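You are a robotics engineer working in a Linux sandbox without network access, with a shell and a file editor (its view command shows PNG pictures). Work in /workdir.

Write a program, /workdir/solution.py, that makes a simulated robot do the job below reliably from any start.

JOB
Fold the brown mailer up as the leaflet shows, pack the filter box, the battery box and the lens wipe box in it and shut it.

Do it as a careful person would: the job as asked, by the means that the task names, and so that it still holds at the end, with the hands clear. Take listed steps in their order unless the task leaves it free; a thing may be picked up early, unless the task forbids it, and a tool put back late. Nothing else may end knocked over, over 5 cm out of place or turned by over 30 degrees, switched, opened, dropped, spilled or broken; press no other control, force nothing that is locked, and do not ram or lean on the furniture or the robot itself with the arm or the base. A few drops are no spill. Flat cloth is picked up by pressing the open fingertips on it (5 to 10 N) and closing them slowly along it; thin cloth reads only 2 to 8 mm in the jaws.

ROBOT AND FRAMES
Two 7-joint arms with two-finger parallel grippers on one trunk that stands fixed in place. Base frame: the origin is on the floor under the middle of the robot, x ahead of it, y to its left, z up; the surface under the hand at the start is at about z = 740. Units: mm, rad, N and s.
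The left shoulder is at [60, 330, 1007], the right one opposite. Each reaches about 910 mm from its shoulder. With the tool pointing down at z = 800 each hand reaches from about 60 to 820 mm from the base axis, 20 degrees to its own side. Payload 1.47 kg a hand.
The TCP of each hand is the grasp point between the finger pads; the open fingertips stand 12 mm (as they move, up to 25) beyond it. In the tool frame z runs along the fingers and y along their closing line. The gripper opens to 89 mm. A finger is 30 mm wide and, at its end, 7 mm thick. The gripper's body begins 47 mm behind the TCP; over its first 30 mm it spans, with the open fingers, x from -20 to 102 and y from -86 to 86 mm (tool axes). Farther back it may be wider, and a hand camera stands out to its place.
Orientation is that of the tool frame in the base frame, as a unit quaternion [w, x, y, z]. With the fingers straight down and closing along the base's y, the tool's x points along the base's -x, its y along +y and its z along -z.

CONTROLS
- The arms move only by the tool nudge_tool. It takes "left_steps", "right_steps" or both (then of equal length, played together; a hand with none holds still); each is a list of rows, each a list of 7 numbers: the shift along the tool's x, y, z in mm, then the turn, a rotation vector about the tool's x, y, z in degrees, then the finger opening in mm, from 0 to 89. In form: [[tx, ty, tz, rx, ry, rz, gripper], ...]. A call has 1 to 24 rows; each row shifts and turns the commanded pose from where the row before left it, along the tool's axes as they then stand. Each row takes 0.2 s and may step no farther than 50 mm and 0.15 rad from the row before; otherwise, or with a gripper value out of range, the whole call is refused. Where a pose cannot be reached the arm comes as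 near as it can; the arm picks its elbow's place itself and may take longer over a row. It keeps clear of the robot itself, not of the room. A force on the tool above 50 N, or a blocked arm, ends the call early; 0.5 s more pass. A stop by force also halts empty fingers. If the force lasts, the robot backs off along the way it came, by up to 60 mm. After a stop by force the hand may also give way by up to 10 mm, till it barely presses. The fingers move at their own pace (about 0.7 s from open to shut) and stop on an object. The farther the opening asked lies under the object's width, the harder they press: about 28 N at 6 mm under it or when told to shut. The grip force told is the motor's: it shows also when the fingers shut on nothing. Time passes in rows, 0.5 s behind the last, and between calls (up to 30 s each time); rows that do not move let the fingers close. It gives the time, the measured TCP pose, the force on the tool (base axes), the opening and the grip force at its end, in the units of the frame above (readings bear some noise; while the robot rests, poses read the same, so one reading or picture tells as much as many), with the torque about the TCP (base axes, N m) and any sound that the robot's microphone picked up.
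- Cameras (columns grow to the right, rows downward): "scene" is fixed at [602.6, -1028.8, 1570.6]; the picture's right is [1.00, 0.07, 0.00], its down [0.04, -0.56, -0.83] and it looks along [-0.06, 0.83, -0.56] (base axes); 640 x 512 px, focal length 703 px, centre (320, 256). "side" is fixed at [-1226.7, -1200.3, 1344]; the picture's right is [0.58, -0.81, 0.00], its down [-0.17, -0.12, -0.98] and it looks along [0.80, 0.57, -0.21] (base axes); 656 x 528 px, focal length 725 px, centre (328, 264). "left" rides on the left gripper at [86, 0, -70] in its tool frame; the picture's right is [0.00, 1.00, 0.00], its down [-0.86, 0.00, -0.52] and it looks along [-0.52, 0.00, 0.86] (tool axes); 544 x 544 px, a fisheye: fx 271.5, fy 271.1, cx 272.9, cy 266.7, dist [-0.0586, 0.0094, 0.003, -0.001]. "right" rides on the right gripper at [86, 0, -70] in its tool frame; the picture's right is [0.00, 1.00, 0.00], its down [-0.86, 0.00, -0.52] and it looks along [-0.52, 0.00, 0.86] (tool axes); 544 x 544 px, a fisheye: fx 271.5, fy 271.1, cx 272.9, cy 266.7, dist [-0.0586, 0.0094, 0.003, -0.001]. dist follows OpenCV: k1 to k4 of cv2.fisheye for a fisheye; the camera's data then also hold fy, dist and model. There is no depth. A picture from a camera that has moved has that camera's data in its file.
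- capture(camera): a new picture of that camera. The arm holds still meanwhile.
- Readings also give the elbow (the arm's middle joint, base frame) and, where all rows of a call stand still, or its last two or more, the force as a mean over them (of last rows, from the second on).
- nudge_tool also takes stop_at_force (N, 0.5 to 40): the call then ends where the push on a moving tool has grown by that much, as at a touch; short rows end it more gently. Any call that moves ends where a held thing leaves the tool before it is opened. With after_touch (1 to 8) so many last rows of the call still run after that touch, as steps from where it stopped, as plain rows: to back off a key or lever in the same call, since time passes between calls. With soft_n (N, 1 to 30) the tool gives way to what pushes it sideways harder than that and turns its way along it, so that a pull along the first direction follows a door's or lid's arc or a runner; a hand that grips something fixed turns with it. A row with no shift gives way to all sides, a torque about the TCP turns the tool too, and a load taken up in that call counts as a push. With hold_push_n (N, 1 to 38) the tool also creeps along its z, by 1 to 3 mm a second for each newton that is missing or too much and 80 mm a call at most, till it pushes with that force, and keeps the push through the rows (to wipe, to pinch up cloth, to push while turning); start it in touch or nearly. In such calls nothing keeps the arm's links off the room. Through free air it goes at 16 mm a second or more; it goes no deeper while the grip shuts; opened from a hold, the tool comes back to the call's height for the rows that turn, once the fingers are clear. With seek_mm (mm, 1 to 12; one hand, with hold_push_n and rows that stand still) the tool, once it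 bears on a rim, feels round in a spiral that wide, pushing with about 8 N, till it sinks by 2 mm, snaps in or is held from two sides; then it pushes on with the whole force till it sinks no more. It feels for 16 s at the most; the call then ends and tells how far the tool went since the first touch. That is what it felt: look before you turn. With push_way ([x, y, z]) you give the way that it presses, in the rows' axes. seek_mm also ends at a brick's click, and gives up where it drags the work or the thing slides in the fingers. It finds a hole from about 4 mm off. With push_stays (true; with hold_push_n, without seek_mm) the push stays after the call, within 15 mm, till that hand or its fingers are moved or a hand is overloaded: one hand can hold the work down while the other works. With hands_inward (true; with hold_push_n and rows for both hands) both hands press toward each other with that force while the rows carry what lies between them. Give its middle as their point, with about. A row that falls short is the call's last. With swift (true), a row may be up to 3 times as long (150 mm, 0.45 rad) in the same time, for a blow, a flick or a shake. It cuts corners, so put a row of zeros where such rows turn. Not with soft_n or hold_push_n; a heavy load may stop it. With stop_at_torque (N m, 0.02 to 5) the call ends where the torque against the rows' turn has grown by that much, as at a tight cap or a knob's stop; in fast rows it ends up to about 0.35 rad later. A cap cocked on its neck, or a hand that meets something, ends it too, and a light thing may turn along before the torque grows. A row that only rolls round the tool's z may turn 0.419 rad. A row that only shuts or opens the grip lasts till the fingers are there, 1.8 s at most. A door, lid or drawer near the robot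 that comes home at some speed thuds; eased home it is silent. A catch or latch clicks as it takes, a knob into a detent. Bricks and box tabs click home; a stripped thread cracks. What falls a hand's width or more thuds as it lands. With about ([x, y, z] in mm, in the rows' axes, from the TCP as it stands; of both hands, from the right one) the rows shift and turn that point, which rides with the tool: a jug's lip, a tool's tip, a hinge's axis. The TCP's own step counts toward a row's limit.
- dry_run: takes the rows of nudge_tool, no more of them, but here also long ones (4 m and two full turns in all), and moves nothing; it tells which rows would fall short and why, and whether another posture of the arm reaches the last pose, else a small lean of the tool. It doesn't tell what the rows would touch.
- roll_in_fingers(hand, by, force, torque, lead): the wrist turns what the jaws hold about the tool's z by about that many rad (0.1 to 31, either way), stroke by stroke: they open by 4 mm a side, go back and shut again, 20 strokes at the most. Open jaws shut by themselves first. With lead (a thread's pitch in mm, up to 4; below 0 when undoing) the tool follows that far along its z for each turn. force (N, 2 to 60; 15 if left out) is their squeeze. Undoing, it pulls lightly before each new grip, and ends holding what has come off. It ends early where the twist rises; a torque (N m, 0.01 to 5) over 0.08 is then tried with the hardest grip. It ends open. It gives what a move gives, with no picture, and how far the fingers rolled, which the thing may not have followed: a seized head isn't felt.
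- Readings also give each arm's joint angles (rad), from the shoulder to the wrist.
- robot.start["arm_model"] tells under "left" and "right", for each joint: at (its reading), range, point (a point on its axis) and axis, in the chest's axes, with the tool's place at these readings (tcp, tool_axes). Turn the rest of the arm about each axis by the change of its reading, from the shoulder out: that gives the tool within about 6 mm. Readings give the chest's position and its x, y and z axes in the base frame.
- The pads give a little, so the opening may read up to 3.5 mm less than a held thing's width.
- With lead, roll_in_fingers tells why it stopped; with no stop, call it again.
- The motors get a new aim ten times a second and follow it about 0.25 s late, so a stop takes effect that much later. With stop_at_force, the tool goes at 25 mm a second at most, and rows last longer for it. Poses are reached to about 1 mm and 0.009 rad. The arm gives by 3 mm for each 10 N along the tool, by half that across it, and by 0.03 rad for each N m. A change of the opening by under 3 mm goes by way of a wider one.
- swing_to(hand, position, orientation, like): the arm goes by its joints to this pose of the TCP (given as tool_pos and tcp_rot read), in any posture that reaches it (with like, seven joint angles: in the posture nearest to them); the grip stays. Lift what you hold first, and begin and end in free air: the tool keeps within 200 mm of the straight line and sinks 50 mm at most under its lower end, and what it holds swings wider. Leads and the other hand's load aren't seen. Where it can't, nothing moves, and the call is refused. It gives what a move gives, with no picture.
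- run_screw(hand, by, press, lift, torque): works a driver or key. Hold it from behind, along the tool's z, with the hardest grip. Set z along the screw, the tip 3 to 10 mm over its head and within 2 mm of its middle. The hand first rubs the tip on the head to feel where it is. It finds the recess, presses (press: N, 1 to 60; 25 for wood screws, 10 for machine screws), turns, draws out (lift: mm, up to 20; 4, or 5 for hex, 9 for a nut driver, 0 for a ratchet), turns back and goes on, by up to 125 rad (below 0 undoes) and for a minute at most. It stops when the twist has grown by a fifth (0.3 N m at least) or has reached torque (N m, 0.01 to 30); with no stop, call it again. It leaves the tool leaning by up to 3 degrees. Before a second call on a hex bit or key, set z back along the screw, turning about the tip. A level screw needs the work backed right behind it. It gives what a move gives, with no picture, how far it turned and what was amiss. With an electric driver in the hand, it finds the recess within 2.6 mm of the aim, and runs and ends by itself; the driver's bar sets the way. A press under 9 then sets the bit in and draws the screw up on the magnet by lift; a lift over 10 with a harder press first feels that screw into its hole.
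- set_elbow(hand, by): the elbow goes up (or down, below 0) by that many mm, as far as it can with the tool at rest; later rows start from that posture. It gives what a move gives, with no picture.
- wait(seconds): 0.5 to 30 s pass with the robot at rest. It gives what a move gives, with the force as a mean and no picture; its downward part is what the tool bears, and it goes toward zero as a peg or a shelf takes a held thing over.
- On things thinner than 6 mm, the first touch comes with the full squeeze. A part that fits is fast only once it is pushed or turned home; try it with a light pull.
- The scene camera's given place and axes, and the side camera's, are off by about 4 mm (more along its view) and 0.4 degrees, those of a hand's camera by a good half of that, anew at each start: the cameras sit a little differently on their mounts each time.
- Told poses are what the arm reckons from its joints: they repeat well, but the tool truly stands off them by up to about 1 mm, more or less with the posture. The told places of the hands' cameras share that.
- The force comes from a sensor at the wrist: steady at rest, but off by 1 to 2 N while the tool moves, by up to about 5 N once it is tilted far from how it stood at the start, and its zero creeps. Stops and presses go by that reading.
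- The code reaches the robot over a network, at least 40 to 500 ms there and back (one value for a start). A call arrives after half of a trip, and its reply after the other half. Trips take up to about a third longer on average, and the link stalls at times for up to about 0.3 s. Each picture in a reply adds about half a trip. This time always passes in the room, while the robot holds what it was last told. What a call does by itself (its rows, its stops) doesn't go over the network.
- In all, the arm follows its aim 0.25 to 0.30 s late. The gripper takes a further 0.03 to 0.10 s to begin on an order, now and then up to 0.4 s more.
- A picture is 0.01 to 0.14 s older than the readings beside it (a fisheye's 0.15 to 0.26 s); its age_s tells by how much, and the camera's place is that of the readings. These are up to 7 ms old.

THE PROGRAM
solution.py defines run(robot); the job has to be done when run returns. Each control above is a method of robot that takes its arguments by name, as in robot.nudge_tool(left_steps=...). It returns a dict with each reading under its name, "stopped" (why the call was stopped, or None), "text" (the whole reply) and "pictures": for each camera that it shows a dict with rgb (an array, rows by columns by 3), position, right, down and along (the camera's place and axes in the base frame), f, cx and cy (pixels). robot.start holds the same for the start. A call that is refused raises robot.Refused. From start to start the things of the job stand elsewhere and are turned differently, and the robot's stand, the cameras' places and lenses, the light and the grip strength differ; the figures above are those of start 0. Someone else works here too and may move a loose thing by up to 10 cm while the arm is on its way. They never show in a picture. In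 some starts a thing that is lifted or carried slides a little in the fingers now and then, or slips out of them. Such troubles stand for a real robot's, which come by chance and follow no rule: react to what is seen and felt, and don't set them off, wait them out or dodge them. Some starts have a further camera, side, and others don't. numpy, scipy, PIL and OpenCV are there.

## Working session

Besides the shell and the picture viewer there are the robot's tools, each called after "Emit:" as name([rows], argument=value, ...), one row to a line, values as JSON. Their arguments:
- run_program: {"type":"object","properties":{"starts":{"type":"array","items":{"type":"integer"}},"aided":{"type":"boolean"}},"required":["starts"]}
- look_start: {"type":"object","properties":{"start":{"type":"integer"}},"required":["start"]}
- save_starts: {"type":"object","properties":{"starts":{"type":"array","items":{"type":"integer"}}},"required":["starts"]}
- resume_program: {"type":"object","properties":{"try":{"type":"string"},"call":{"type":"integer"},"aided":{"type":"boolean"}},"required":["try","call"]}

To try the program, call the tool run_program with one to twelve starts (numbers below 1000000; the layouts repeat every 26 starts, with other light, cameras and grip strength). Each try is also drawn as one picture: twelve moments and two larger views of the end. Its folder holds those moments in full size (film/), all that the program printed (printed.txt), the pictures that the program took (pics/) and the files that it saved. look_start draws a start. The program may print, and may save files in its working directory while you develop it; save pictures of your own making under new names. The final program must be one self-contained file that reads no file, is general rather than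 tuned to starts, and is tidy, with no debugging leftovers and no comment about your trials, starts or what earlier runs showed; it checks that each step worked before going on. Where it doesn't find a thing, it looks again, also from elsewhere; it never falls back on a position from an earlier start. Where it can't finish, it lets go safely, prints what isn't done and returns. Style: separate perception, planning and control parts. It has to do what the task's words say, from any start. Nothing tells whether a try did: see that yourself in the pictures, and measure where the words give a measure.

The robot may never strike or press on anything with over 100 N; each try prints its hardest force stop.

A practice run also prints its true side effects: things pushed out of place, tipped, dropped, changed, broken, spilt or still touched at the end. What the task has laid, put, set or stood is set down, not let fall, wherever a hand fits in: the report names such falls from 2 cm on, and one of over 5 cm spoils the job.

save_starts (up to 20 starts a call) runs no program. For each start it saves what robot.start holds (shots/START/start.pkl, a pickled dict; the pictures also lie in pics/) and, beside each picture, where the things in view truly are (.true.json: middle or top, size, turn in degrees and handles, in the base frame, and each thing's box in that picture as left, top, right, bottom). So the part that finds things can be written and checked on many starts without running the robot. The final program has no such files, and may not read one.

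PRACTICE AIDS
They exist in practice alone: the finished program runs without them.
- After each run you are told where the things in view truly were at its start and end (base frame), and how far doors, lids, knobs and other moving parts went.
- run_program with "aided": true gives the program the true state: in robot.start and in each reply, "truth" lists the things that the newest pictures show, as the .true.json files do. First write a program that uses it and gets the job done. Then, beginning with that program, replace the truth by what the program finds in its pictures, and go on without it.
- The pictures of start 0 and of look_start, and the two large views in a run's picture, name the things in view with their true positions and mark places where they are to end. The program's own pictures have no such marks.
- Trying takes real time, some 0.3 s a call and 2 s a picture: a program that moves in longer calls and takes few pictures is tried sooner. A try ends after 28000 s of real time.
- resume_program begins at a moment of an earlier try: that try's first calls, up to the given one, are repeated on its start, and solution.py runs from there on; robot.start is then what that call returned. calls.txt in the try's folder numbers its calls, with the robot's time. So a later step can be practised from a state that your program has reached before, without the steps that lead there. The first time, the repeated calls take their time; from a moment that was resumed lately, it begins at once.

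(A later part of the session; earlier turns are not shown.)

View /tmp/m2.png

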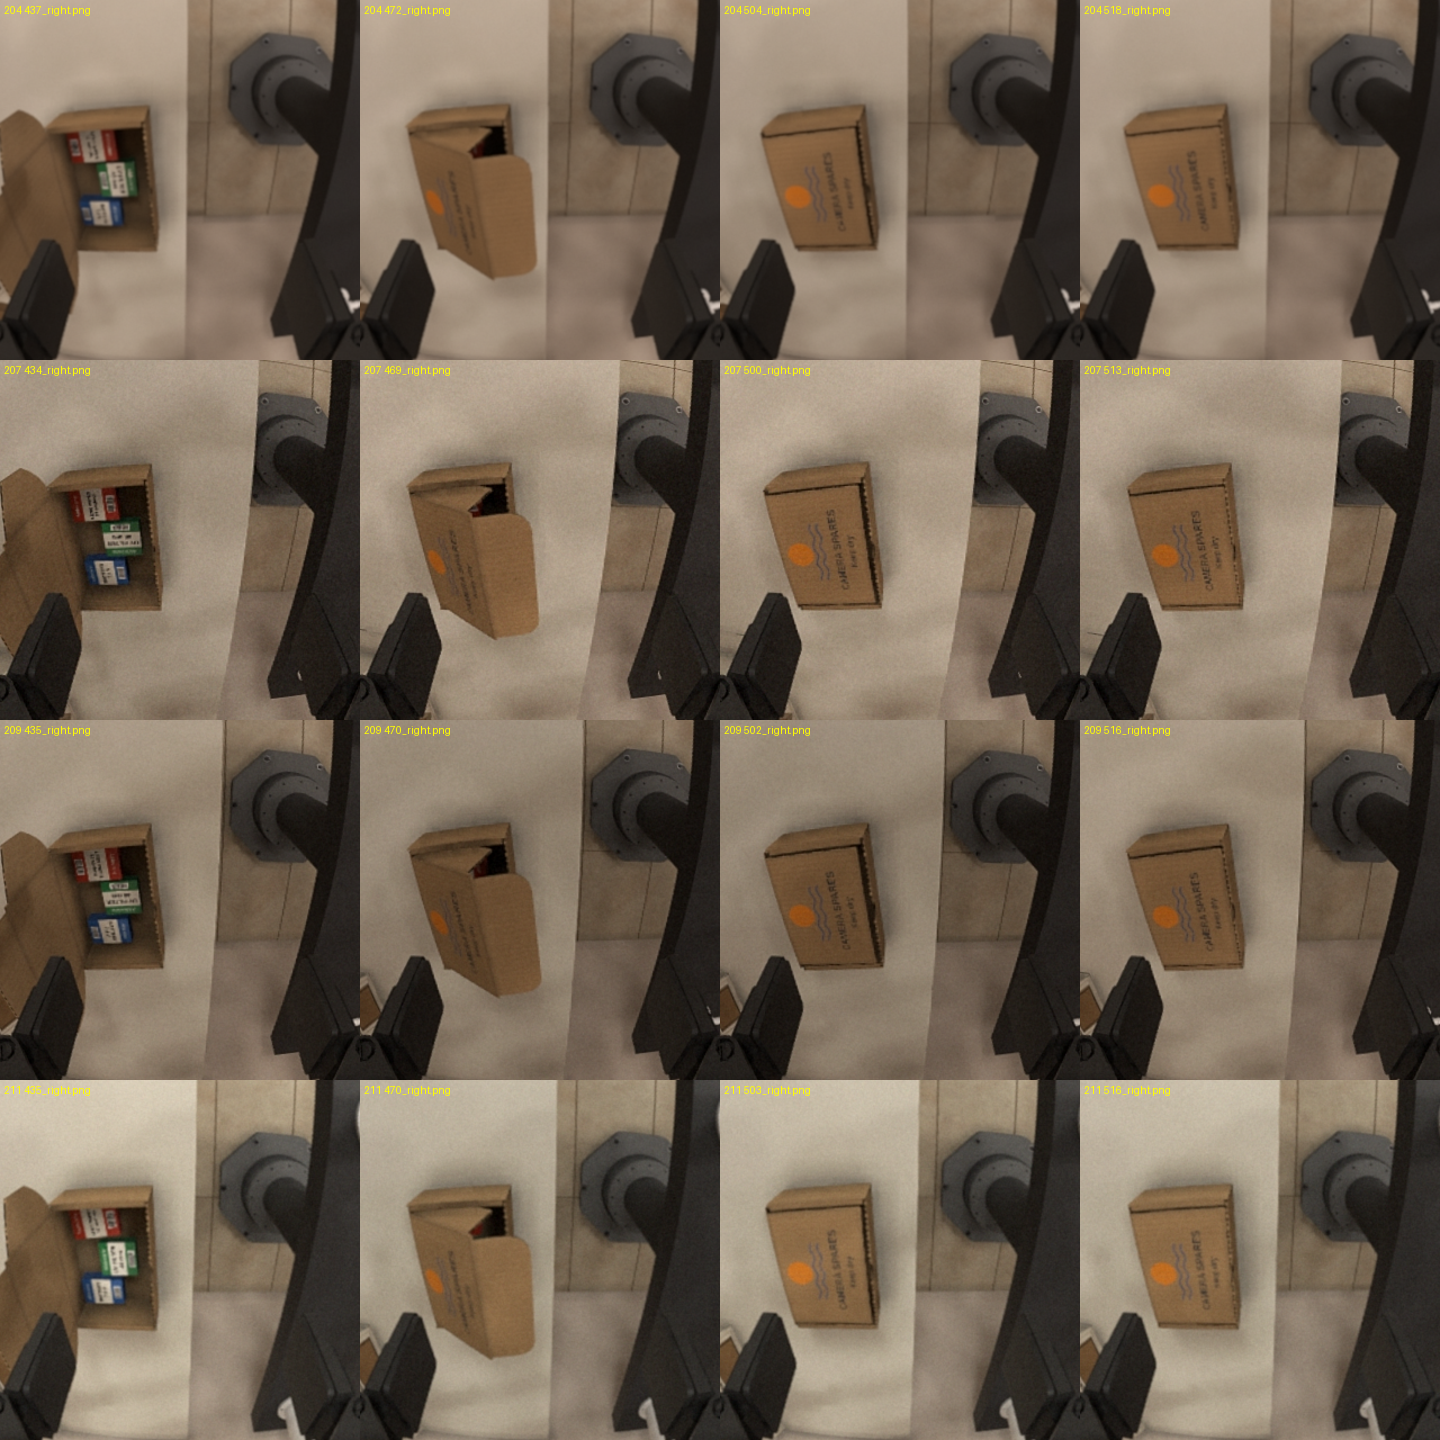

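```bash
cd /workdir && sed -n 1200,1620p solution.py
```

```text
    def width(self, hand):
        return float(self.reading[hand + "_width"])

    def holding(self, hand):
        """Whether the fingers have stopped on something thicker than card."""
        return self.width(hand) > max(14.0, self.opening[hand] + 2.0)

    def picture(self, hand):
        return self.robot.capture(camera=hand)["pictures"][hand]

    def call(self, control, **arguments):
        """Calls one of the robot's controls, keeps its readings and counts the clicks that it heard."""
        try:
            self.reading = getattr(self.robot, control)(**arguments)
        except self.robot.Refused as refusal:
            self.aim = {hand: self.pose(hand) for hand in HANDS}
            raise Trouble(f"{control} was refused: {refusal}") from None
        self.clicks += str(self.reading.get("heard") or "").count("click")

    def wait(self, seconds):
        self.call("wait", seconds=seconds)

    def cut(self, paths, step, turn):
        """The paths (hand: [(pose, opening), ...]) in equally many stops, each a row's step from the one before."""
        fine, last = {hand: [] for hand in paths}, dict(self.aim)
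        for stops in zip(*paths.values()):
            gaps = [apart(last[hand], goal) for hand, (goal, _) in zip(paths, stops)]
            count = max(1, math.ceil(max(max(d / step, a / turn) for d, a in gaps) - 1e-6))
            for hand, (goal, opening) in zip(paths, stops):
                fine[hand] += [(blend(last[hand], goal, i / count), opening) for i in range(1, count + 1)]
                last[hand] = goal
        return fine

    def row(self, hand, goal, opening):
        """The row that takes a hand on to this pose and opening."""
        change, self.aim[hand] = inverse(self.aim[hand]) @ goal, goal
        if opening is not None:
            self.opening[hand] = float(min(OPEN, max(0.0, opening)))
        return [*map(float, change[:3, 3]), *map(float, np.degrees(rotvec(change[:3, :3]))), self.opening[hand]]

    def short_row(self):
        """The number of the row at which the last call ended because an arm fell short of it, or 0."""
        told = " ".join(str(value) for key, value in self.reading.items() if FELL_SHORT in key)
        return min(map(int, re.findall(r"row (\d+)", told)), default=0)

    def move(self, paths, step=40.0, turn=8.0, **options):
        """Plays the paths together. Returns why the move was stopped, or None. A near miss of a stop will do."""
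        paths = self.cut(paths, step, turn)
        count = len(next(iter(paths.values())))
        size = math.ceil(count / math.ceil(count / 24))
        for first in range(0, count, size):
            rows = {hand + "_steps": [self.row(hand, *stop) for stop in path[first:first + size]]
                    for hand, path in paths.items()}
            self.call("nudge_tool", **rows, **options)
            if self.reading["stopped"] or self.short_row() or "hold_push_n" in options:
                self.aim.update({hand: self.pose(hand) for hand in paths})
            if self.reading["stopped"]:
                return self.reading["stopped"]
            if self.short_row():
                done = first + self.short_row()
                for hand, path in paths.items():
                    distance, angle = apart(self.aim[hand], path[done - 1][0])
                    if distance > 12 or angle > 8:
                        raise OutOfReach(f"the {hand} arm could not follow its path")
                rest = {hand: path[done:] for hand, path in paths.items()}
                return self.move(rest, step, turn, **options) if done < count else None
        return None

    def go(self, hand, path, **options):
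        """A move of one hand that is not meant to be stopped."""
        self.together({hand: path}, **options)

    def together(self, paths, **options):
        stopped = self.move(paths, **options)
        if stopped:
            raise Trouble(f"a move was stopped: {stopped}")

    def work(self, hand, path, **options):
        """A move in which card may come and go between the fingers."""
        for stop in path:
            for _ in range(4):
                stopped = self.move({hand: [stop]}, **options)
                if not stopped:
                    break
                if SLIPPED not in stopped:
                    raise Trouble(f"a move was stopped: {stopped}")

    def touch(self, hand, goal, force=3.0, step=2.0):
        """Moves toward a pose until the hand feels something. Tells whether it did."""
        return bool(self.move({hand: [(goal, None)]}, step=step, stop_at_force=force))

    def grip(self, hand, opening):
        self.work(hand, [(self.aim[hand], opening)])

    def pinch(self, *hands):
        """Shuts the fingers on card by stages, for a snap would jerk the whole mailer."""
        self.together({hand: [(self.aim[hand], opening) for opening in (30, 20, 12, 6, 0)] for hand in hands})

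    def settle(self, hand):
        """Lets the tool give way until it sits square on what it grips."""
        self.move({hand: [(self.aim[hand], None)] * 10}, soft_n=3)
        self.aim[hand] = self.pose(hand)

    def load(self, hand, force, free, floor):
        """Steps straight down until the tool bears this much more than when free, or gets as low as floor."""
        for _ in range(24):
            push = self.force(hand) - free
            if push[2] > force - 1.5 or self.pose(hand)[2, 3] < floor:
                break
            step = 0.35 * push * (1, 1, 0) - min(4.0, 0.5 * (force - push[2])) * Z
            self.work(hand, [(shifted(self.aim[hand], step), None)], step=2)

    def press(self, hand, force):
        """From a touch, presses straight down and keeps it up. The arm would give outward under the load."""
        inward = unit((self.arms[hand].points[0] - self.aim[hand][:3, 3]) * (1, 1, 0))
        self.pressed[hand] = force * (0.27 * inward - 0.5 * Z)
        self.go(hand, [(shifted(self.aim[hand], self.pressed[hand]), None)], step=3)
        self.bear_down(hand, force, 4, push_stays=True)

    def unpress(self, hand):
        if hand in self.pressed:
            self.work(hand, [(shifted(self.aim[hand], -self.pressed.pop(hand)), None)], step=3)

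    def bear_down(self, hand, force, rows, **options):
        self.move({hand: [(self.aim[hand], None)] * rows}, hold_push_n=force,
                  push_way=[float(v) for v in -self.aim[hand][2, :3]], **options)

    def swing(self, hand, goal, joints):
        """Takes a hand through free air to a pose, in the posture of these joint angles.

        Where the other hand is too near for that, it first draws away from it."""
        if joints is None:
            raise Trouble(f"the {hand} arm does not reach so far")
        turn = np.roll(Rotation.from_matrix(goal[:3, :3]).as_quat(), 1)
        order = dict(hand=hand, position=goal[:3, 3].tolist(), orientation=turn.tolist(), like=joints.tolist())
        try:
            self.call("swing_to", **order)
        except Trouble:
            if apart(*self.aim.values())[0] > 300:
                raise
            self.go(hand, [(shifted(self.aim[hand], -100 * SIDE[hand] * Y), None)])
            self.call("swing_to", **order)
        self.aim[hand] = self.pose(hand)
        if self.reading["stopped"]:
            raise Trouble(f"a swing was stopped: {self.reading['stopped']}")

    def stand(self, hand, goal):
        """Swings a hand to a pose in free air, unless it is there."""
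        distance, angle = apart(self.aim[hand], goal)
        if distance > 25 or angle > 10:
            self.swing(hand, goal, best_posture(self.arms[hand], self.joints(hand), [goal])[0])

    def stand_both(self, goals):
        """Stands both hands, in the order in which they are not in each other's way."""
        first, second = sorted(HANDS, key=lambda hand: SIDE[hand] * (goals[hand][1, 3] - self.aim[hand][1, 3]))
        try:
            self.stand(first, goals[first])
        except Trouble:
            first, second = second, first
            self.stand(first, goals[first])
        self.stand(second, goals[second])

    def open_wide(self, hands):
        hands = [hand for hand in hands if self.width(hand) < OPEN - 5]
        if hands:
            self.move({hand: [(self.aim[hand], OPEN)] for hand in hands})


# ---------------------------------------------------------------------------
# The job
# ---------------------------------------------------------------------------

# Where the hands stand to look over the table: x, the y between them, how far out, and whether they look outward.
STATIONS = ((520, 0, 260, True), (520, 0, 120, False), (600, -40, 380, True), (400, 0, 200, True))


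class Job:
    """The steps of the job, and what has been seen of the mailer (its frame and folds) and of the items."""

    def __init__(self, robot):
        self.body = Body(robot)
        self.errors = {hand: np.zeros(6) for hand in HANDS}
        self.shoulders = np.array([self.body.arms[hand].points[0, :2] for hand in HANDS])
        self.room = None
        self.frame = None
        self.folds = {}
        self.items = {}
        self.inside = {}
        self.lid_gap = math.inf

    # Looking

    def view(self, hand):
        return View(self.body.picture(hand), self.errors[hand])

    def views(self, x, middle, out, outward):
        stations = {hand: lookout(hand, x, middle, out, outward) for hand in HANDS}
        if not self.attempt(self.body.stand_both, stations):
            self.body.stand_both(stations)
        self.body.open_wide(HANDS)
        return [self.view(hand) for hand in HANDS]

    def survey(self):
        """Finds the flat blank, the items and what bounds the table, and learns how the cameras sit."""
        views = self.views(*STATIONS[0])
        for station in STATIONS[1:]:
            views += self.views(*station)
            frame = find_blank(views)
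            items = {name: find_item(views, name) for name in ITEMS}
            room = frame is not None and all(items.values()) and find_room(views, frame, items.values())
            if room:
                self.frame, self.room, self.items = frame, room, items
                return
        missing = [name for name in ITEMS if not items[name]]
        raise Trouble(f"the {missing[0] if missing else 'mailer'} was not found")

    def look(self, expected=None):
        """Measures the mailer anew; expected names the creases that should have new angles by now."""
        for back, out in ((100, 125), (40, 200), (150, 150)):
            views = self.views(self.frame[0, 3] - back, self.frame[1, 3], out, False)
            found = measure_mailer(views, self.frame, self.folds, expected or {})
            if found:
                self.frame, self.folds = found
                return views
        raise Trouble("the mailer does not look as it should")

    def look_inside(self, name):
        """Measures where the packed items and this one lie in the mailer's frame. Returns this one's place, or None."""
        views = self.look()
        walls = dict(zip(PANELS, mailer_parts(self.frame, self.folds)))
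        views = [view.past([walls["front"]] + [walls[panel] for panel in roll_folds(hand, 0, 0, 0)])
                 for hand, view in zip(HANDS, views)]
        places = {}
        for sought in {name, *self.inside}:
            item = (find_item(views, sought, TABLE_TOP + CARD, wholly=False)
                    or find_item(views, sought, TABLE_TOP + CARD + 20, wholly=False))
            spots = item.frame[None, :2, 3] if item else colour_patch(views, sought, TABLE_TOP + 30)
            if spots is not None:
                x, y, _ = carry(inverse(self.frame), vec(*spots.mean(axis=0), TABLE_TOP))
                places[sought] = x, y
                if abs(x) < FLOOR_X - 10 and abs(y) < FLOOR_Y - 8:
                    self.items[sought], self.inside[sought] = item or self.items[sought], (x, y)
        return places.get(name)

    def find(self, name):
        """Looks for an item all over the table."""
        views = []
        for station in STATIONS:
            views += self.views(*station)
            self.items[name] = find_item(views, name)
            if self.items[name]:
                return
        raise Trouble(f"the {name} was not found")

    # Moving about

    def placed(self, path):
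        return [(self.frame @ m, opening) for m, opening in path]

    def go(self, hand, path, **options):
        self.body.go(hand, self.placed(path), **options)

    def where(self, hand):
        return inverse(self.frame) @ self.body.aim[hand]

    def felt(self, hand):
        return self.frame[:3, :3].T @ self.body.force(hand)

    def low(self, hand):
        return self.body.aim[hand][2, 3] < TABLE_TOP + CRUISE - 30

    def posture(self, hand, tools):
        arm = self.body.arms[hand]
        return best_posture(arm, self.body.joints(hand), [overhead(arm, tools[0])] + tools)

    def enter(self, hand, tools, opening):
        """Brings a hand over the first of these poses, in a posture that suits them all."""
        joints, cost = self.posture(hand, tools)
        if cost > BEARABLE:
            raise Trouble(f"the {hand} arm does not reach its work")
        self.body.swing(hand, overhead(self.body.arms[hand], tools[0]), joints)
        self.body.opening[hand] = opening

    def come(self, hand, path):
        """Like enter, for a path on the mailer; the other hand makes way if it has nothing to do."""
        if not self.low(OTHER[hand]):
            self.park(OTHER[hand])
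        self.enter(hand, [self.frame @ m for m, _ in path], path[0][1])

    def rise(self, hand, distance=60.0):
        """Draws a hand back and takes it up; where its arm cannot follow that way, straight up."""
        body = self.body
        body.unpress(hand)
        away = drawn_back(body.aim[hand], distance)
        try:
            body.go(hand, [(away, None), (overhead(body.arms[hand], away), None)])
        except OutOfReach:
            with contextlib.suppress(OutOfReach):
                body.go(hand, [(shifted(body.aim[hand], (TABLE_TOP + CRUISE - body.aim[hand][2, 3]) * Z), None)])

    def park(self, hand):
        if SIDE[hand] * (self.frame[1, 3] - self.body.aim[hand][1, 3]) < 290:
            self.body.stand(hand, lookout(hand, 340, min(self.frame[1, 3], 20.0), 320, True))

    def back_off(self):
        """Lets go of everything and takes both hands up. The light mailer is held down until the last."""
        body = self.body
        for hand in sorted(HANDS, key=lambda hand: hand in body.pressed):
            body.aim[hand] = body.pose(hand)
            body.pressed.pop(hand, None)
            if self.low(hand):
                if body.holding(hand):
                    body.touch(hand, shifted(body.aim[hand], (TABLE_TOP - body.aim[hand][2, 3]) * Z), step=5.0)
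                if body.width(hand) > 1.5:
                    body.grip(hand, body.width(hand) + 16)
                self.rise(hand, 80)

    def attempt(self, step, *arguments):
        """Tries a step. Tells whether it went through; if not, the hands are taken clear."""
        try:
            step(*arguments)
            return True
        except Trouble as trouble:
            print(f"Trying again: {trouble}.")
            self.back_off()
            return False

    # Clearing the way and sliding the blank into place

    def arrange(self):
        """Gets the blank to where both hands can fold it, with the items out of its way."""
        self.survey()
        goal = work_place(self.room, self.items)
        for _ in range(12):
            place = place_of(self.frame)
            there = np.linalg.norm((place - goal)[:2]) < 8 and abs(wrap(place[2] - goal[2])) < 2.5
            route = place[None] if there else slide_route(self.room, self.shoulders, place, goal, self.items)
            needed = needed_space(route)
            blocking = [name for name in ITEMS if self.hindering(name, needed)]
            for name in sorted(blocking, key=lambda name: -nearest(needed, self.items[name])):
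                if self.hindering(name, needed):
                    self.attempt(self.put_aside, name, needed)
            if there and not blocking:
                return
            if not blocking:
                self.attempt(self.slide, *first_stretch(self.room, self.shoulders, route))
            self.survey()
        raise Trouble("the blank could not be slid to where it can be folded")

    def others(self, name):
        return [item for other, item in self.items.items() if other != name]

    def hindering(self, name, needed):
        item = self.items[name]
        return (nearest(needed, item) < 10
                or any(nearest(other.frame[:2, 3], item) < 55 for other in self.others(name)))

    def slide(self, cage, route):
        """Slides the blank along a route between a finger of each hand."""
        body = self.body
        if len(route) < 2:
            raise Trouble("the hands cannot get at the blank")
        corners = sorted(cage, key=lambda corner: -carry(on_table(*route[0]), corner)[1])
        paths = {}
        for hand, corner in zip(HANDS, corners):
            def cost(camera):
                tools = [m for m, _ in caging_path(corner, camera, route, 0.0)]
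                return self.posture(hand, tools)[1] + crowding(self.room, tools, OPEN)
            camera = min((Y, -Y), key=cost)
            paths[hand] = caging_path(corner, camera, route, 0.0)
            self.come(hand, [(inverse(self.frame) @ m, opening) for m, opening in paths[hand]])
            body.go(hand, [(shifted(paths[hand][0][0], height * Z), 0.0) for height in (120, 32)])
            body.touch(hand, shifted(paths[hand][0][0], -5 * Z))
            height = body.aim[hand][2, 3] - paths[hand][0][0][2, 3]
            paths[hand] = caging_path(corner, camera, route, height - 0.5)
            if height > 6:
                break
        else:
            body.together({hand: paths[hand][:2] for hand in HANDS}, step=3)
            body.together({hand: paths[hand][2:-1] for hand in HANDS}, step=12, turn=4)
            body.together({hand: paths[hand][-1:] for hand in HANDS}, step=3)
        for hand in paths:
            self.rise(hand)

    # Handling the items

    def hand_for(self, name):
        return "left" if self.items[name].frame[1, 3] > self.frame[1, 3] else "right"

    def best_grip(self, name, grips, route):
        """Of the sides from which an item can be taken and these grips: the cost, the item so turned, the grip."""
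        item, options = self.items[name], []
        blocks = [item_block(other) for other in self.others(name)] + (mailer_blocks(self.frame) if self.folds else [])
        for way in ways_round(item):
            for grip in grips:
                tools = [m @ item_grasp(item.size, grip) for m in route(way)]
                nearby = [drawn_back(tools[0], 150)] + tools[:5]
                cost = (self.posture(self.hand_for(name), tools)[1] + 0.002 * apart(tools[0], tools[-1])[1]
                        + crowding(self.room, nearby, min(OPEN, span(item.size, grip) + 26), blocks))
                options.append((cost, way, grip))
        return min(options, key=lambda option: option[0])

    def pick(self, name, grips, route):
        """Grips an item. Returns the hand and the tool's poses along the route from there on."""
        body, hand, item = self.body, self.hand_for(name), self.items[name]
        _, way, grip = self.best_grip(name, grips, route)
        grasp, width = item_grasp(item.size, grip), span(item.size, grip)
        self.park(OTHER[hand])
        self.enter(hand, [m @ grasp for m in route(way)], OPEN)
        for _ in range(4):
            body.go(hand, [(drawn_back(way @ grasp, 70), OPEN)])
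            seen = find_item([self.view(hand)], name)
            if seen is None:
                raise Trouble(f"the {name} is not where it was")
            self.items[name] = seen
            planned, way = way, min(ways_round(seen), key=lambda m: apart(m, way)[1])
            distance, angle = apart(planned, way)
            if distance > 40 or angle > 20 or seen.size != item.size:
                raise Trouble(f"the {name} has moved")
            if distance > 12:
                continue
```

```bash
cd /workdir && sed -n 1620,2040p solution.py
```

```text
                continue
            body.go(hand, [(drawn_back(way @ grasp, 60), width + 26)])
            if not body.touch(hand, way @ grasp, 4.0, 5.0) or body.aim[hand][2, 3] < (way @ grasp)[2, 3] + 2:
                body.grip(hand, width - 6)
                if abs(body.width(hand) - width) < 4:
                    return hand, [m @ grasp for m in route(way)[1:]]
            body.grip(hand, width + 26)
        raise Trouble(f"the {name} could not be gripped")

    def transfer(self, name, grips, route):
        """Carries an item along a route and sets it down by feel, for it may have slid in the fingers."""
        body = self.body
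        hand, tools = self.pick(name, grips, route)
        width, above = body.width(hand), min(48.0, tools[-2][2, 3] - tools[-1][2, 3])
        body.go(hand, [(m, None) for m in tools[:-1]] + [(shifted(tools[-1], above * Z), None)], step=25)
        if abs(body.width(hand) - width) > 4:
            raise Trouble(f"the {name} slipped out")
        if not body.touch(hand, shifted(tools[-1], 26 * Z), 8.0, 5.0):
            body.touch(hand, shifted(tools[-1], -3 * Z), step=4.0)
        body.grip(hand, width + 9)
        body.go(hand, [(shifted(body.aim[hand], 45 * Z), None)], step=15)
        return hand

    def place_clear_of(self, name, needed):
        shoulder = self.shoulders[HANDS.index(self.hand_for(name))]
        place = spare_place(self.room, shoulder, needed, self.items[name], self.others(name))
        if place is None:
            raise Trouble(f"there is no other place for the {name}")
        return place

    def shift(self, name, grips, place, yaw):
        self.rise(self.transfer(name, grips, lambda way: aside_path(way, place, yaw)))
        self.items[name] = self.items[name]._replace(frame=on_table(*place, yaw))

    def move_to(self, name, place):
        """Moves an item to a place on the table, turned so that its hand takes it up again easily.

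        One that lies far off or hemmed in is first brought into the open, by whichever grip gets at it."""
        yaw = -90 - 40 * SIDE[self.hand_for(name)]
        if self.best_grip(name, PLAIN_GRIPS, lambda way: aside_path(way, place, yaw))[0] > EASY:
            open_place = self.place_clear_of(name, needed_space(place_of(self.frame)[None]))
            self.shift(name, ALL_GRIPS, open_place, yaw_of(self.items[name].frame))
        self.shift(name, PLAIN_GRIPS, place, yaw)

    def put_aside(self, name, needed):
        """Moves an item to the nearest place that is clear of the needed points."""
        self.move_to(name, self.place_clear_of(name, needed))

    def put_in(self, name, slot):
        """Sets an item down in the mailer and, if its slot says so, pushes it to the side."""
        def route(way):
            return carrying_path(self.frame, slot, way)
        if self.best_grip(name, [slot.grip], route)[0] > EASY:
            self.move_to(name, staging_place(self.room, self.frame, SIDE[self.hand_for(name)], self.others(name)))
        hand = self.transfer(name, [slot.grip], route)
        if slot.pushed_to is not None:
            self.body.grip(hand, 0)
            self.push(hand, pushing_path(slot, self.items[name].size, slot.x, slot.y))
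        self.rise(hand, 90)

    def push(self, hand, path):
        over, behind, push, away = path
        self.go(hand, over, step=15)
        if self.body.touch(hand, self.frame @ behind, 4.0, 5.0):
            raise Trouble("a finger came down on something in the mailer")
        self.go(hand, push, step=4)
        self.go(hand, away, step=15)

    def push_on(self, name, x, y, beyond):
        """Pushes an item that lies short of its side once more."""
        hand, path = "right", pushing_path(SLOTS[name], self.items[name].size, x, y, beyond)
        self.come(hand, path[0] + path[2])
        self.go(hand, [(shifted(path[0][0][0], 100 * Z), 0.0)])
        self.push(hand, path)
        self.rise(hand, 90)

    def draw_back(self, name, slot, x):
        """Draws an item away from the front wall, where the tuck flap is to go."""
        body, hand, size = self.body, "right", self.items[name].size
        over, beside, draw = drawing_path(slot, size, x)
        self.come(hand, over + draw)
        self.go(hand, over)
        if body.touch(hand, self.frame @ beside, 4.0, 5.0):
            raise Trouble("a finger came down on something in the mailer")
        body.grip(hand, size.width - 6)
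        self.go(hand, draw, step=3)
        body.grip(hand, size.width + 9)
        self.rise(hand, 110)

    def drag(self, distance):
        """Drags the folded mailer this far to its right."""
        body, hand = self.body, "right" if distance > 0 else "left"
        over, astride, there = dragging_path(hand, distance)
        self.come(hand, over + [(m, 0.0) for m in there])
        self.go(hand, over)
        if body.touch(hand, self.frame @ astride, 4.0, 5.0):
            raise Trouble("a finger came down on something in the mailer")
        body.pinch(hand)
        self.go(hand, [(m, 0.0) for m in there], step=8)
        self.frame = self.frame @ pose(distance * X)
        body.grip(hand, 30)
        self.rise(hand)

    def get_in(self, name, slot):
        """Gets an item into the mailer. If it comes to lie against a side wall, the mailer makes room for a while."""
        home = self.frame
        for _ in range(8):
            self.attempt(self.put_in, name, slot)
            place = self.look_inside(name)
            if name in self.inside:
                break
            if place and abs(place[0]) < 175 and abs(place[1]) < 130:
                self.attempt(self.drag, -math.copysign(70.0, place[0]))
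                self.look()
            self.find(name)
        else:
            raise Trouble(f"the {name} could not be packed")
        way_home = place_of(inverse(self.frame) @ home)[0]
        if abs(way_home) > 30:
            self.attempt(self.drag, way_home)
            self.look_inside(name)

    def pack(self, name):
        """Gets an item into the mailer and, where the fingers have room for that, to its place there."""
        slot = SLOTS[name]
        if slot.pushed_to is None:
            slot = slot_between(slot, [(self.items[other].size, x, y) for other, (x, y) in self.inside.items()])
        self.get_in(name, slot)
        for _ in range(3):
            x, y = self.inside[name]
            short = 0.0 if slot.pushed_to is None else (slot.pushed_to - x) * math.copysign(1.0, slot.pushed_to)
            if 3 < short < 70:
                self.attempt(self.push_on, name, x, y, short if short < 8 else 0.0)
            elif slot.pushed_to is None and y < slot.y - 4 and abs(x) < 22:
                self.attempt(self.draw_back, name, slot, x)
            else:
                break
            self.look_inside(name)

    # Folding

    def hold(self, hand, spot, force=24.0):
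        """Presses the mailer on the table with the shut fingers."""
        self.come(hand, [(spot, 0.0)])
        self.go(hand, [(shifted(spot, 100 * Z), 0.0), (shifted(spot, 6 * Z), 0.0)])
        if not self.body.touch(hand, self.frame @ shifted(spot, -6 * Z)):
            raise Trouble("the mailer is not under the hand")
        self.body.press(hand, force)

    def lift(self, hand, crease, camera, pin, then):
        """Raises a flat panel by its edge. The path that is to follow decides the posture."""
        def at(beyond, drop):
            tip = crease.at(crease.reach + beyond, 0) - drop * Z
            return crease.finger(tip, LIFT_LEAN, camera, LIFT_OPENING)
        self.come(hand, [at(8, 0)] + then)
        self.go(hand, [at(8, -90)])
        if self.folds.get(crease.name, 0.0) > 22:
            return
        self.go(hand, [at(8, -6)])
        free = self.felt(hand)
        self.body.touch(hand, self.frame @ at(8, 7)[0])
        drop = at(8, 0)[0][2, 3] - self.where(hand)[2, 3] + 0.7
        self.go(hand, [at(8, drop), at(-5, drop)], step=3)
        for _ in range(3):
            push = (self.felt(hand) - free) @ crease.out
            if abs(push - pin) < 1.5:
                break
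            crease.point += crease.out * (push - pin) / 2.0
            self.go(hand, [at(-5, drop)], step=3)
        path = lifting_path(crease, camera, drop)
        self.go(hand, path[:6], step=4)
        self.go(hand, path[6:], step=6)

    def check_card(self, hand, what):
        if not 1.2 < self.body.width(hand) < 6.0:
            raise Trouble(f"the {hand} hand did not get hold of the {what}")

    def overbend(self, hand, there, back, seconds=5.0):
        """Holds a crease bent past its mark until it has taken the fold, and eases it back."""
        self.go(hand, there, step=10, turn=5)
        self.body.wait(seconds)
        self.go(hand, back, step=10, turn=5)

    def raise_wall(self, wall):
        """Stands the front or the back wall up: the left hand holds it while the right one takes its ear."""
        end = END[wall]
        crease = Crease(f"right {wall} ear", along=end * (FLOOR_Y + 26))
        there, back = wall_path(wall)
        self.hold("left", wall_hold(wall))
        self.lift("right", crease, end * Y, 8.0, there)
        self.go("right", shovel_path(crease, end * Y, 60) + [ear_grasp(wall, 0, 60, LIFT_OPENING)], step=8)
        self.body.pinch("right")
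        self.check_card("right", "ear")
        self.rise("left")
        self.park("left")
        self.overbend("right", there, back, 6.0)
        self.body.grip("right", 30)
        self.rise("right")

    def hold_floor(self, hand):
        self.hold(hand, floor_hold(hand))

    def hold_ears(self, hand):
        """Draws the front and the back wall upright and presses the mailer down by this side's ears."""
        path = squaring_path(hand)
        self.come(hand, path)
        self.go(hand, path[:2])
        self.go(hand, path[2:-1], step=1.5)
        if not self.body.touch(hand, self.frame @ path[-1][0], 4.0):
            raise Trouble("the ears are not under the hand")
        self.body.press(hand, 12.0)

    def fold_ear(self, hand, wall):
        there, back = ear_path(hand, wall, self.folds[wall])
        self.come(hand, there)
        self.go(hand, there[:2])
        self.go(hand, there[2:], step=8)
        self.body.wait(4)
        self.go(hand, back, step=10)
        self.rise(hand)

    def raise_side(self, hand):
        """Lifts a side's inner wall and sets the crease of the outer wall by it."""
        crease = Crease(f"{hand} inner")
        there, back = side_path(hand)
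        self.lift(hand, crease, Y, 9.0, there)
        self.go(hand, shovel_path(crease, Y, 75) + [inner_grasp(hand, 0, 67, LIFT_OPENING)], step=8)
        self.body.pinch(hand)
        self.check_card(hand, "side wall")
        self.overbend(hand, there, back, 3.0)
        self.body.grip(hand, 30)
        self.rise(hand)

    def roll_side(self, hand, ease):
        """Rolls a side wall over the ears; ease is how far the holding hand gives while the ears are caught."""
        body = self.body
        over, down = roll_path(hand, self.folds)
        self.come(hand, over + down)
        self.go(hand, over[:2])
        for stretch in (over[2:4], over[4:]):
            if body.force(OTHER[hand])[2] < 5:
                raise Trouble("the mailer is no longer held down")
            self.go(hand, stretch, step=8, turn=4)
        free = body.force(hand)
        if ease:
            body.work(OTHER[hand], [(shifted(body.aim[OTHER[hand]], ease * Z), None)], step=2)
        locked = False
        with contextlib.suppress(Trouble):
            body.work(hand, self.placed(down), step=4, turn=4)
            locked = any(self.lock_roll(hand, free) for _ in range(3))
        if locked:
            body.grip(hand, 30)
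        else:
            body.work(hand, self.placed(unroll_path(hand)), step=6, turn=4)
        self.rise(hand)

    def lock_roll(self, hand, free):
        """Presses a rolled wall's tabs into the floor with the palm. Tells whether they clicked."""
        body, clicks = self.body, self.body.clicks
        body.grip(hand, 0)
        body.settle(hand)
        pinched, height = body.aim[hand], self.where(hand)[2, 3]
        body.grip(hand, 12)
        body.work(hand, [(shifted(pinched, (PALM_DOWN - height) * Z), None)], step=3)
        body.grip(hand, 7.8)
        for force in (38, 42):
            body.load(hand, force, free, TABLE_TOP + PALM_DOWN - 10)
            body.wait(2)
        body.work(hand, [(body.pose(hand), None)], step=3)
        if body.clicks == clicks:
            body.grip(hand, 12)
            body.work(hand, [(pinched, None)], step=3)
        return body.clicks > clicks

    def fold_wings(self):
        """Both hands turn the lid's wings in and lower the lid by them."""
        body = self.body
        paths = {hand: wing_path(hand, self.folds["lid"], self.folds.get(f"{hand} wing", 0.0)) for hand in HANDS}
        for hand in HANDS:
            self.enter(hand, [self.frame @ m for m, _ in paths[hand][0] + paths[hand][1]], 44.0)
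        body.together({hand: self.placed(paths[hand][0]) for hand in HANDS}, step=25)
        body.pinch(*HANDS)
        for hand in HANDS:
            self.check_card(hand, "wing")
        body.together({hand: self.placed(paths[hand][1]) for hand in HANDS}, step=6, turn=4)

    def let_go(self, hand):
        self.body.grip(hand, 24)
        self.rise(hand, 70)

    def fold_flaps(self, hand):
        """One hand keeps the lid lowered by its wing until the other has taken the tuck flap."""
        lid = self.folds["lid"]
        if lid < HANDOVER - 10:
            self.fold_wings()
            self.let_go(hand)
            lid = HANDOVER
        reach, lower, bend, back = tuck_path(hand, lid, self.folds.get("tuck", 0.0))
        self.come(hand, reach + lower + bend)
        self.go(hand, reach, step=25)
        self.body.pinch(hand)
        self.check_card(hand, "tuck flap")
        if self.low(OTHER[hand]):
            self.let_go(OTHER[hand])
        self.hold(OTHER[hand], rim_hold(OTHER[hand]), 20.0)
        self.overbend(hand, lower, bend[:1])
        self.overbend(hand, bend[1:], back)
        self.let_go(hand)
        self.rise(OTHER[hand])

    def shut_lid(self, hand):
        """Leads the tuck flap in behind the front wall and presses the lid home."""
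        path = closing_path(hand)
        self.hold(OTHER[hand], rim_hold(OTHER[hand]), 20.0)
        self.come(hand, path)
        self.go(hand, path[:1])
        self.body.work(hand, self.placed(path[1:]), step=4, turn=3)
        spot = tool_pose(vec(0, -42, RIM - 1), Z, SIDE[hand] * X)
        self.body.work(hand, self.placed([(shifted(spot, 6 * Z), 0.0)]), step=4, turn=3)
        self.body.touch(hand, self.frame @ spot, 9.0)
        self.body.wait(6)
        self.lid_gap = self.where(hand)[2, 3] - spot[2, 3]
        self.rise(hand)
        self.rise(OTHER[hand])

    def square_up(self):
        """Presses the front and the back wall upright again, which shutting the lid may have pushed outward."""
        paths = {hand: clamp_path(wall) for hand, wall in zip(HANDS, END)}
        for hand in HANDS:
            self.come(hand, paths[hand])
            self.go(hand, paths[hand][:2])
        self.body.move({hand: self.placed(paths[hand][2:3]) for hand in HANDS}, step=2, stop_at_force=9)
        self.body.together({hand: self.placed(paths[hand][3:4]) for hand in HANDS}, step=3)
        self.body.together({hand: self.placed(paths[hand][4:]) for hand in HANDS})

    def achieve(self, what, expected, least, step, *arguments):
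        """Repeats a step until the creases named in least are seen to be bent that far."""
        for _ in range(3):
            self.attempt(step, *arguments)
            self.look(expected)
            if all(self.folds[name] > angle for name, angle in least.items()):
                return
        raise Trouble(f"the {what} could not be folded")

    def with_floor_held(self, step, hand, *arguments):
        self.hold_floor(OTHER[hand])
        step(hand, *arguments)
        self.rise(OTHER[hand])

    def walls(self):
        """Stands the front and the back wall up."""
        for wall in END:
            expected = {wall: 78, f"right {wall} ear": 12, **({"lid": 0} if wall == "back" else {})}
            self.achieve(f"{wall} wall", expected, {wall: 62}, self.raise_wall, wall)

    def fold_ears(self, hand):
        for wall in END:
            self.fold_ear(hand, wall)

    def ears(self, hands=HANDS):
        """Turns the ears in."""
        for hand in hands:
            names = [f"{hand} {wall} ear" for wall in END]
            self.achieve(f"{hand} ears", dict.fromkeys(names, 88), dict.fromkeys(names, 60),
                         self.with_floor_held, self.fold_ears, hand)

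    def sides(self, hands=("right", "left")):
        """Raises both side walls; a first one that is rolled too early jams the other side's ears."""
        for hand in hands:
            self.achieve(f"{hand} side wall", roll_folds(hand, 44, 2, 26), {f"{hand} outer": 30},
                         self.with_floor_held, self.raise_side, hand)

    def roll(self, hand):
        """Rolls a side wall, the first while the ears of the other side are held. One that lies flat is raised anew."""
        if self.folds[f"{hand} outer"] < 15:
            self.ears([hand])
            self.sides([hand])
        if self.folds[f"{OTHER[hand]} outer"] > 80:
            self.with_floor_held(self.roll_side, hand, 0.0)
        else:
            self.hold_ears(OTHER[hand])
            self.roll_side(hand, 7.0)
            self.rise(OTHER[hand])

    def rolls(self):
        """Rolls both side walls over the ears until their tabs click into the floor."""
        for hand in ("right", "left"):
            ears = {f"{hand} {wall} ear": 90 for wall in END}
            expected = {**dict.fromkeys(END, 88), **ears, **roll_folds(hand, 90, 90, 90)}
            self.achieve(f"{hand} side wall", expected, {f"{hand} outer": 80, f"{hand} inner": 70}, self.roll, hand)

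    def packing(self):
        for name in SLOTS:
            self.pack(name)

    def closing(self):
        """Folds the wings and the tuck flap in and shuts the lid."""
        wings = {f"{hand} wing": 88 for hand in HANDS}
        self.achieve("lid's flaps", {"lid": 52, "tuck": 48, **wings}, {"lid": 36, "tuck": 30}, self.fold_flaps, "right")
        self.achieve("lid", {"lid": 90, "tuck": 90}, {"lid": 76, "tuck": 76}, self.shut_lid, "right")
        if min(self.folds[wall] for wall in END) < 87:
            self.achieve("front or the back wall", dict.fromkeys(END, 90), dict.fromkeys(END, 86), self.square_up)
        if self.lid_gap > 6:
            raise Trouble("the lid does not go all the way down")


def run(robot):
    job = Job(robot)
    steps = [("laying the blank out", job.arrange), ("raising the front and the back wall", job.walls),
             ("turning the ears in", job.ears), ("raising the side walls", job.sides),
             ("rolling the side walls over", job.rolls), ("packing", job.packing), ("shutting the lid", job.closing)]
    for done, (_, step) in enumerate(steps):
        try:
            step()
        except Trouble as trouble:
            with contextlib.suppress(Trouble):
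                job.back_off()
            print(f"Stopped because {trouble}. Not done: {', '.join(name for name, _ in steps[done:])}.")
            return
    print("The mailer is folded, packed and shut.")
```

```bash
cd /workdir && cmp solution.py runs/092_start200/solution.py && echo same
```

```text
same
```

Emit:
run_program(starts=[212,213,214,215,216,217,218,219,220,221,222,223])

```text
start 212: the program ran to its end; ended at 1306 s after 501 calls; force stops 0; side effects: none; picture: runs/093_start212/film.png
truly, at the start (base frame, mm): brown mailer middle [572.0, -77.0, 741.0], turned -63.0 degrees; filter box middle [568.0, 190.0, 748.0], turned 15.0 degrees; brown mailer inside top [576.0, -75.0, 743.0], turned -63.0 degrees; battery box middle [593.0, -398.0, 751.0], turned 110.0 degrees; lens wipe box middle [739.0, -357.0, 749.0], turned -53.0 degrees; brown mailer left front ear middle [435.0, -10.0, 741.0], turned to -0.0 degrees (shut 90.0, open 0.0); brown mailer left inner wall middle [481.0, 100.0, 741.0], turned to 0.0 degrees (shut 90.0, open 0.0); brown mailer left wall top middle [497.0, 70.0, 741.0], turned to 0.0 degrees (shut 90.0, open 0.0); brown mailer left outer wall middle [513.0, 38.0, 741.0], turned to 0.0 degrees (shut 90.0, open 0.0); brown mailer right front ear middle [546.0, -228.0, 741.0], turned to -0.0 degrees (shut 90.0, open 0.0); brown mailer front wall middle [489.0, -119.0, 741.0], turned to 0.0 degrees (shut 90.0, open 0.0); brown mailer left back ear middle [598.0, 73.0, 741.0], turned to 0.0 degrees (shut 90.0, open 0.0); brown mailer right outer wall middle [631.0, -193.0, 741.0], turned to 0.0 degrees (shut 90.0, open 0.0); brown mailer right wall top middle [647.0, -224.0, 741.0], turned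 to 0.0 degrees (shut 90.0, open 0.0); brown mailer right inner wall middle [663.0, -255.0, 741.0], turned to 0.0 degrees (shut 90.0, open 0.0); brown mailer back wall middle [655.0, -35.0, 741.0], turned to -0.0 degrees (shut 90.0, open 0.0)
truly, at the end (base frame, mm): brown mailer middle [565.0, -11.0, 741.0], turned -87.0 degrees; filter box middle [555.0, -7.0, 751.0], turned 2.0 degrees; brown mailer inside top [569.0, -10.0, 743.0], turned -87.0 degrees; battery box middle [584.0, 48.0, 754.0], turned -88.0 degrees; lens wipe box middle [587.0, -62.0, 752.0], turned -85.0 degrees; brown mailer left wall top middle [561.0, 85.0, 805.0], turned to 89.0 degrees (shut 90.0, open 0.0); brown mailer right wall top middle [569.0, -106.0, 805.0], turned to 90.2 degrees (shut 90.0, open 0.0); brown mailer left front ear middle [527.0, 83.0, 771.0], turned to 89.6 degrees (shut 90.0, open 0.0); brown mailer right front ear middle [536.0, -107.0, 771.0], turned to 89.6 degrees (shut 90.0, open 0.0); brown mailer left lid wing middle [562.0, 77.0, 781.0], turned to 87.9 degrees (shut 90.0, open 0.0); brown mailer right lid wing middle [570.0, -98.0, 781.0], turned to 87.9 degrees (shut 90.0, open 0.0); brown mailer lid middle [567.0, -10.0, 804.0], turned to 90.5 degrees (shut 90.0, open 0.0); brown mailer left outer wall middle [561.0, 88.0, 773.0], turned to 89.6 degrees (shut 90.0, open 0.0); brown mailer left inner wall middle [561.0, 81.0, 774.0], turned to 91.4 degrees (shut 90.0, open 0.0); brown mailer right outer wall middle [569.0, -109.0, 773.0], turned to 89.6 degrees (shut 90.0, open 0.0); brown mailer right inner wall middle [569.0, -102.0, 773.0], turned to 90.2 degrees (shut 90.0, open 0.0)
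truly, parts that move: brown mailer left front ear turns from 90 (shut) to 0 (open) degrees: -0 at the start, -2 to 156.9 on the way, 89.6 at the end; brown mailer left inner wall turns from 90 (shut) to 0 (open) degrees: 0 at the start, 0 to 139.5 on the way, 91.4 at the end; brown mailer left wall top turns from 90 (shut) to 0 (open) degrees: 0 at the start, -2 to 91.6 on the way, 89 at the end; brown mailer left outer wall turns from 90 (shut) to 0 (open) degrees: 0 at the start, -0.1 to 90.5 on the way, 89.6 at the end; brown mailer right front ear turns from 90 (shut) to 0 (open) degrees: -0 at the start, -0.3 to 157.1 on the way, 89.6 at the end; brown mailer front wall turns from 90 (shut) to 0 (open) degrees: 0 at the start, -0.1 to 135.9 on the way, 90.5 at the end; brown mailer left back ear turns from 90 (shut) to 0 (open) degrees: 0 at the start, -1.2 to 153.4 on the way, 89.5 at the end; brown mailer right outer wall turns from 90 (shut) to 0 (open) degrees: 0 at the start, -1.7 to 90.5 on the way, 89.6 at the end
Trying again: the battery box has moved.
The mailer is folded, packed and shut.

start 213: the program ran to its end; ended at 1230 s after 445 calls; force stops 0; side effects: none; picture: runs/093_start213/film.png
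truly, at the start (base frame, mm): brown mailer middle [556.0, -6.0, 741.0], turned -104.0 degrees; filter box middle [519.0, 314.0, 748.0], turned -149.0 degrees; brown mailer inside top [560.0, -7.0, 743.0], turned -104.0 degrees; battery box middle [475.0, -297.0, 751.0], turned 112.0 degrees; lens wipe box middle [711.0, -261.0, 749.0], turned 115.0 degrees; brown mailer left front ear middle [498.0, 135.0, 741.0], turned to -0.0 degrees (shut 90.0, open 0.0); brown mailer front wall middle [466.0, 17.0, 741.0], turned to 0.0 degrees (shut 90.0, open 0.0); brown mailer right inner wall middle [507.0, -199.0, 741.0], turned to 0.0 degrees (shut 90.0, open 0.0); brown mailer left outer wall middle [588.0, 119.0, 741.0], turned to 0.0 degrees (shut 90.0, open 0.0); brown mailer left wall top middle [597.0, 153.0, 741.0], turned to 0.0 degrees (shut 90.0, open 0.0); brown mailer left inner wall middle [606.0, 186.0, 741.0], turned to 0.0 degrees (shut 90.0, open 0.0); brown mailer right wall top middle [515.0, -166.0, 741.0], turned to 0.0 degrees (shut 90.0, open 0.0); brown mailer right outer wall middle [524.0, -132.0, 741.0], turned to 0.0 degrees (shut 90.0, open 0.0); brown mailer right front ear middle [437.0, -102.0, 741.0], turned to -0.0 degrees (shut 90.0, open 0.0); brown mailer right back ear middle [615.0, -148.0, 741.0], turned to 0.0 degrees (shut 90.0, open 0.0); brown mailer left back ear middle [675.0, 89.0, 741.0], turned to 0.0 degrees (shut 90.0, open 0.0)
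truly, at the end (base frame, mm): brown mailer middle [503.0, -51.0, 741.0], turned -87.0 degrees; filter box middle [485.0, -47.0, 751.0], turned -179.0 degrees; brown mailer inside top [507.0, -51.0, 743.0], turned -87.0 degrees; battery box middle [518.0, 9.0, 754.0], turned 92.0 degrees; lens wipe box middle [519.0, -103.0, 752.0], turned 94.0 degrees; brown mailer left wall top middle [499.0, 44.0, 805.0], turned to 89.0 degrees (shut 90.0, open 0.0); brown mailer right wall top middle [508.0, -147.0, 805.0], turned to 90.0 degrees (shut 90.0, open 0.0); brown mailer left front ear middle [465.0, 42.0, 772.0], turned to 89.5 degrees (shut 90.0, open 0.0); brown mailer right front ear middle [474.0, -148.0, 772.0], turned to 89.5 degrees (shut 90.0, open 0.0); brown mailer left lid wing middle [500.0, 36.0, 780.0], turned to 87.9 degrees (shut 90.0, open 0.0); brown mailer right lid wing middle [509.0, -139.0, 780.0], turned to 87.9 degrees (shut 90.0, open 0.0); brown mailer lid middle [505.0, -51.0, 803.0], turned to 91.2 degrees (shut 90.0, open 0.0); brown mailer left outer wall middle [499.0, 47.0, 773.0], turned to 89.6 degrees (shut 90.0, open 0.0); brown mailer left inner wall middle [499.0, 40.0, 774.0], turned to 91.4 degrees (shut 90.0, open 0.0); brown mailer right outer wall middle [508.0, -150.0, 773.0], turned to 89.6 degrees (shut 90.0, open 0.0); brown mailer right inner wall middle [508.0, -143.0, 773.0], turned to 90.4 degrees (shut 90.0, open 0.0)
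truly, parts that move: brown mailer left front ear turns from 90 (shut) to 0 (open) degrees: -0 at the start, -2.1 to 154.4 on the way, 89.5 at the end; brown mailer front wall turns from 90 (shut) to 0 (open) degrees: 0 at the start, 0 to 136 on the way, 89.1 at the end; brown mailer right inner wall turns from 90 (shut) to 0 (open) degrees: 0 at the start, 0 to 140.2 on the way, 90.4 at the end; brown mailer left outer wall turns from 90 (shut) to 0 (open) degrees: 0 at the start, 0 to 90.5 on the way, 89.6 at the end; brown mailer left wall top turns from 90 (shut) to 0 (open) degrees: 0 at the start, -2 to 91 on the way, 89 at the end; brown mailer left inner wall turns from 90 (shut) to 0 (open) degrees: 0 at the start, 0 to 139.9 on the way, 91.4 at the end; brown mailer right wall top turns from 90 (shut) to 0 (open) degrees: 0 at the start, -2.6 to 93.3 on the way, 90 at the end; brown mailer right outer wall turns from 90 (shut) to 0 (open) degrees: 0 at the start, 0 to 90.5 on the way, 89.6 at the end
The mailer is folded, packed and shut.

start 214: the program ran to its end; ended at 1168 s after 477 calls; force stops 0; side effects: none; picture: runs/093_start214/film.png
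truly, at the start (base frame, mm): brown mailer middle [496.0, -37.0, 741.0], turned -71.0 degrees; filter box middle [527.0, 239.0, 748.0], turned 44.0 degrees; brown mailer inside top [499.0, -36.0, 743.0], turned -71.0 degrees; battery box middle [448.0, -329.0, 751.0], turned -108.0 degrees; lens wipe box middle [712.0, -243.0, 749.0], turned 3.0 degrees; brown mailer left wall top middle [442.0, 119.0, 741.0], turned to 0.0 degrees (shut 90.0, open 0.0); brown mailer left outer wall middle [453.0, 86.0, 741.0], turned to 0.0 degrees (shut 90.0, open 0.0); brown mailer left inner wall middle [430.0, 151.0, 741.0], turned to 0.0 degrees (shut 90.0, open 0.0); brown mailer left back ear middle [542.0, 109.0, 741.0], turned to 0.0 degrees (shut 90.0, open 0.0); brown mailer left front ear middle [369.0, 49.0, 741.0], turned to -0.0 degrees (shut 90.0, open 0.0); brown mailer back wall middle [584.0, -6.0, 741.0], turned to -0.0 degrees (shut 90.0, open 0.0); brown mailer left lid wing middle [635.0, 128.0, 741.0], turned to 0.0 degrees (shut 90.0, open 0.0); brown mailer front wall middle [408.0, -67.0, 741.0], turned to 0.0 degrees (shut 90.0, open 0.0); brown mailer right front ear middle [449.0, -183.0, 741.0], turned to -0.0 degrees (shut 90.0, open 0.0); brown mailer lid middle [670.0, 23.0, 741.0], turned to -0.0 degrees (shut 90.0, open 0.0); brown mailer right wall top middle [549.0, -193.0, 741.0], turned to 0.0 degrees (shut 90.0, open 0.0)
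truly, at the end (base frame, mm): brown mailer middle [498.0, -28.0, 741.0], turned -87.0 degrees; brown mailer inside top [502.0, -27.0, 743.0], turned -87.0 degrees; battery box middle [513.0, 31.0, 754.0], turned 92.0 degrees; lens wipe box middle [522.0, -86.0, 752.0], turned 95.0 degrees; brown mailer left wall top middle [494.0, 67.0, 805.0], turned to 88.5 degrees (shut 90.0, open 0.0); brown mailer right wall top middle [503.0, -123.0, 805.0], turned to 88.5 degrees (shut 90.0, open 0.0); brown mailer left front ear middle [460.0, 66.0, 771.0], turned to 89.6 degrees (shut 90.0, open 0.0); brown mailer left lid wing middle [495.0, 60.0, 781.0], turned to 87.9 degrees (shut 90.0, open 0.0); brown mailer right front ear middle [469.0, -124.0, 771.0], turned to 89.6 degrees (shut 90.0, open 0.0); brown mailer right lid wing middle [503.0, -115.0, 781.0], turned to 87.9 degrees (shut 90.0, open 0.0); brown mailer lid middle [500.0, -28.0, 804.0], turned to 90.5 degrees (shut 90.0, open 0.0); brown mailer left outer wall middle [494.0, 71.0, 773.0], turned to 89.6 degrees (shut 90.0, open 0.0); brown mailer left inner wall middle [494.0, 64.0, 774.0], turned to 91.9 degrees (shut 90.0, open 0.0); brown mailer right outer wall middle [503.0, -126.0, 773.0], turned to 89.6 degrees (shut 90.0, open 0.0); brown mailer right inner wall middle [502.0, -119.0, 774.0], turned to 92.0 degrees (shut 90.0, open 0.0); brown mailer tuck flap middle [440.0, -30.0, 776.0], turned to 89.2 degrees (shut 90.0, open 0.0)
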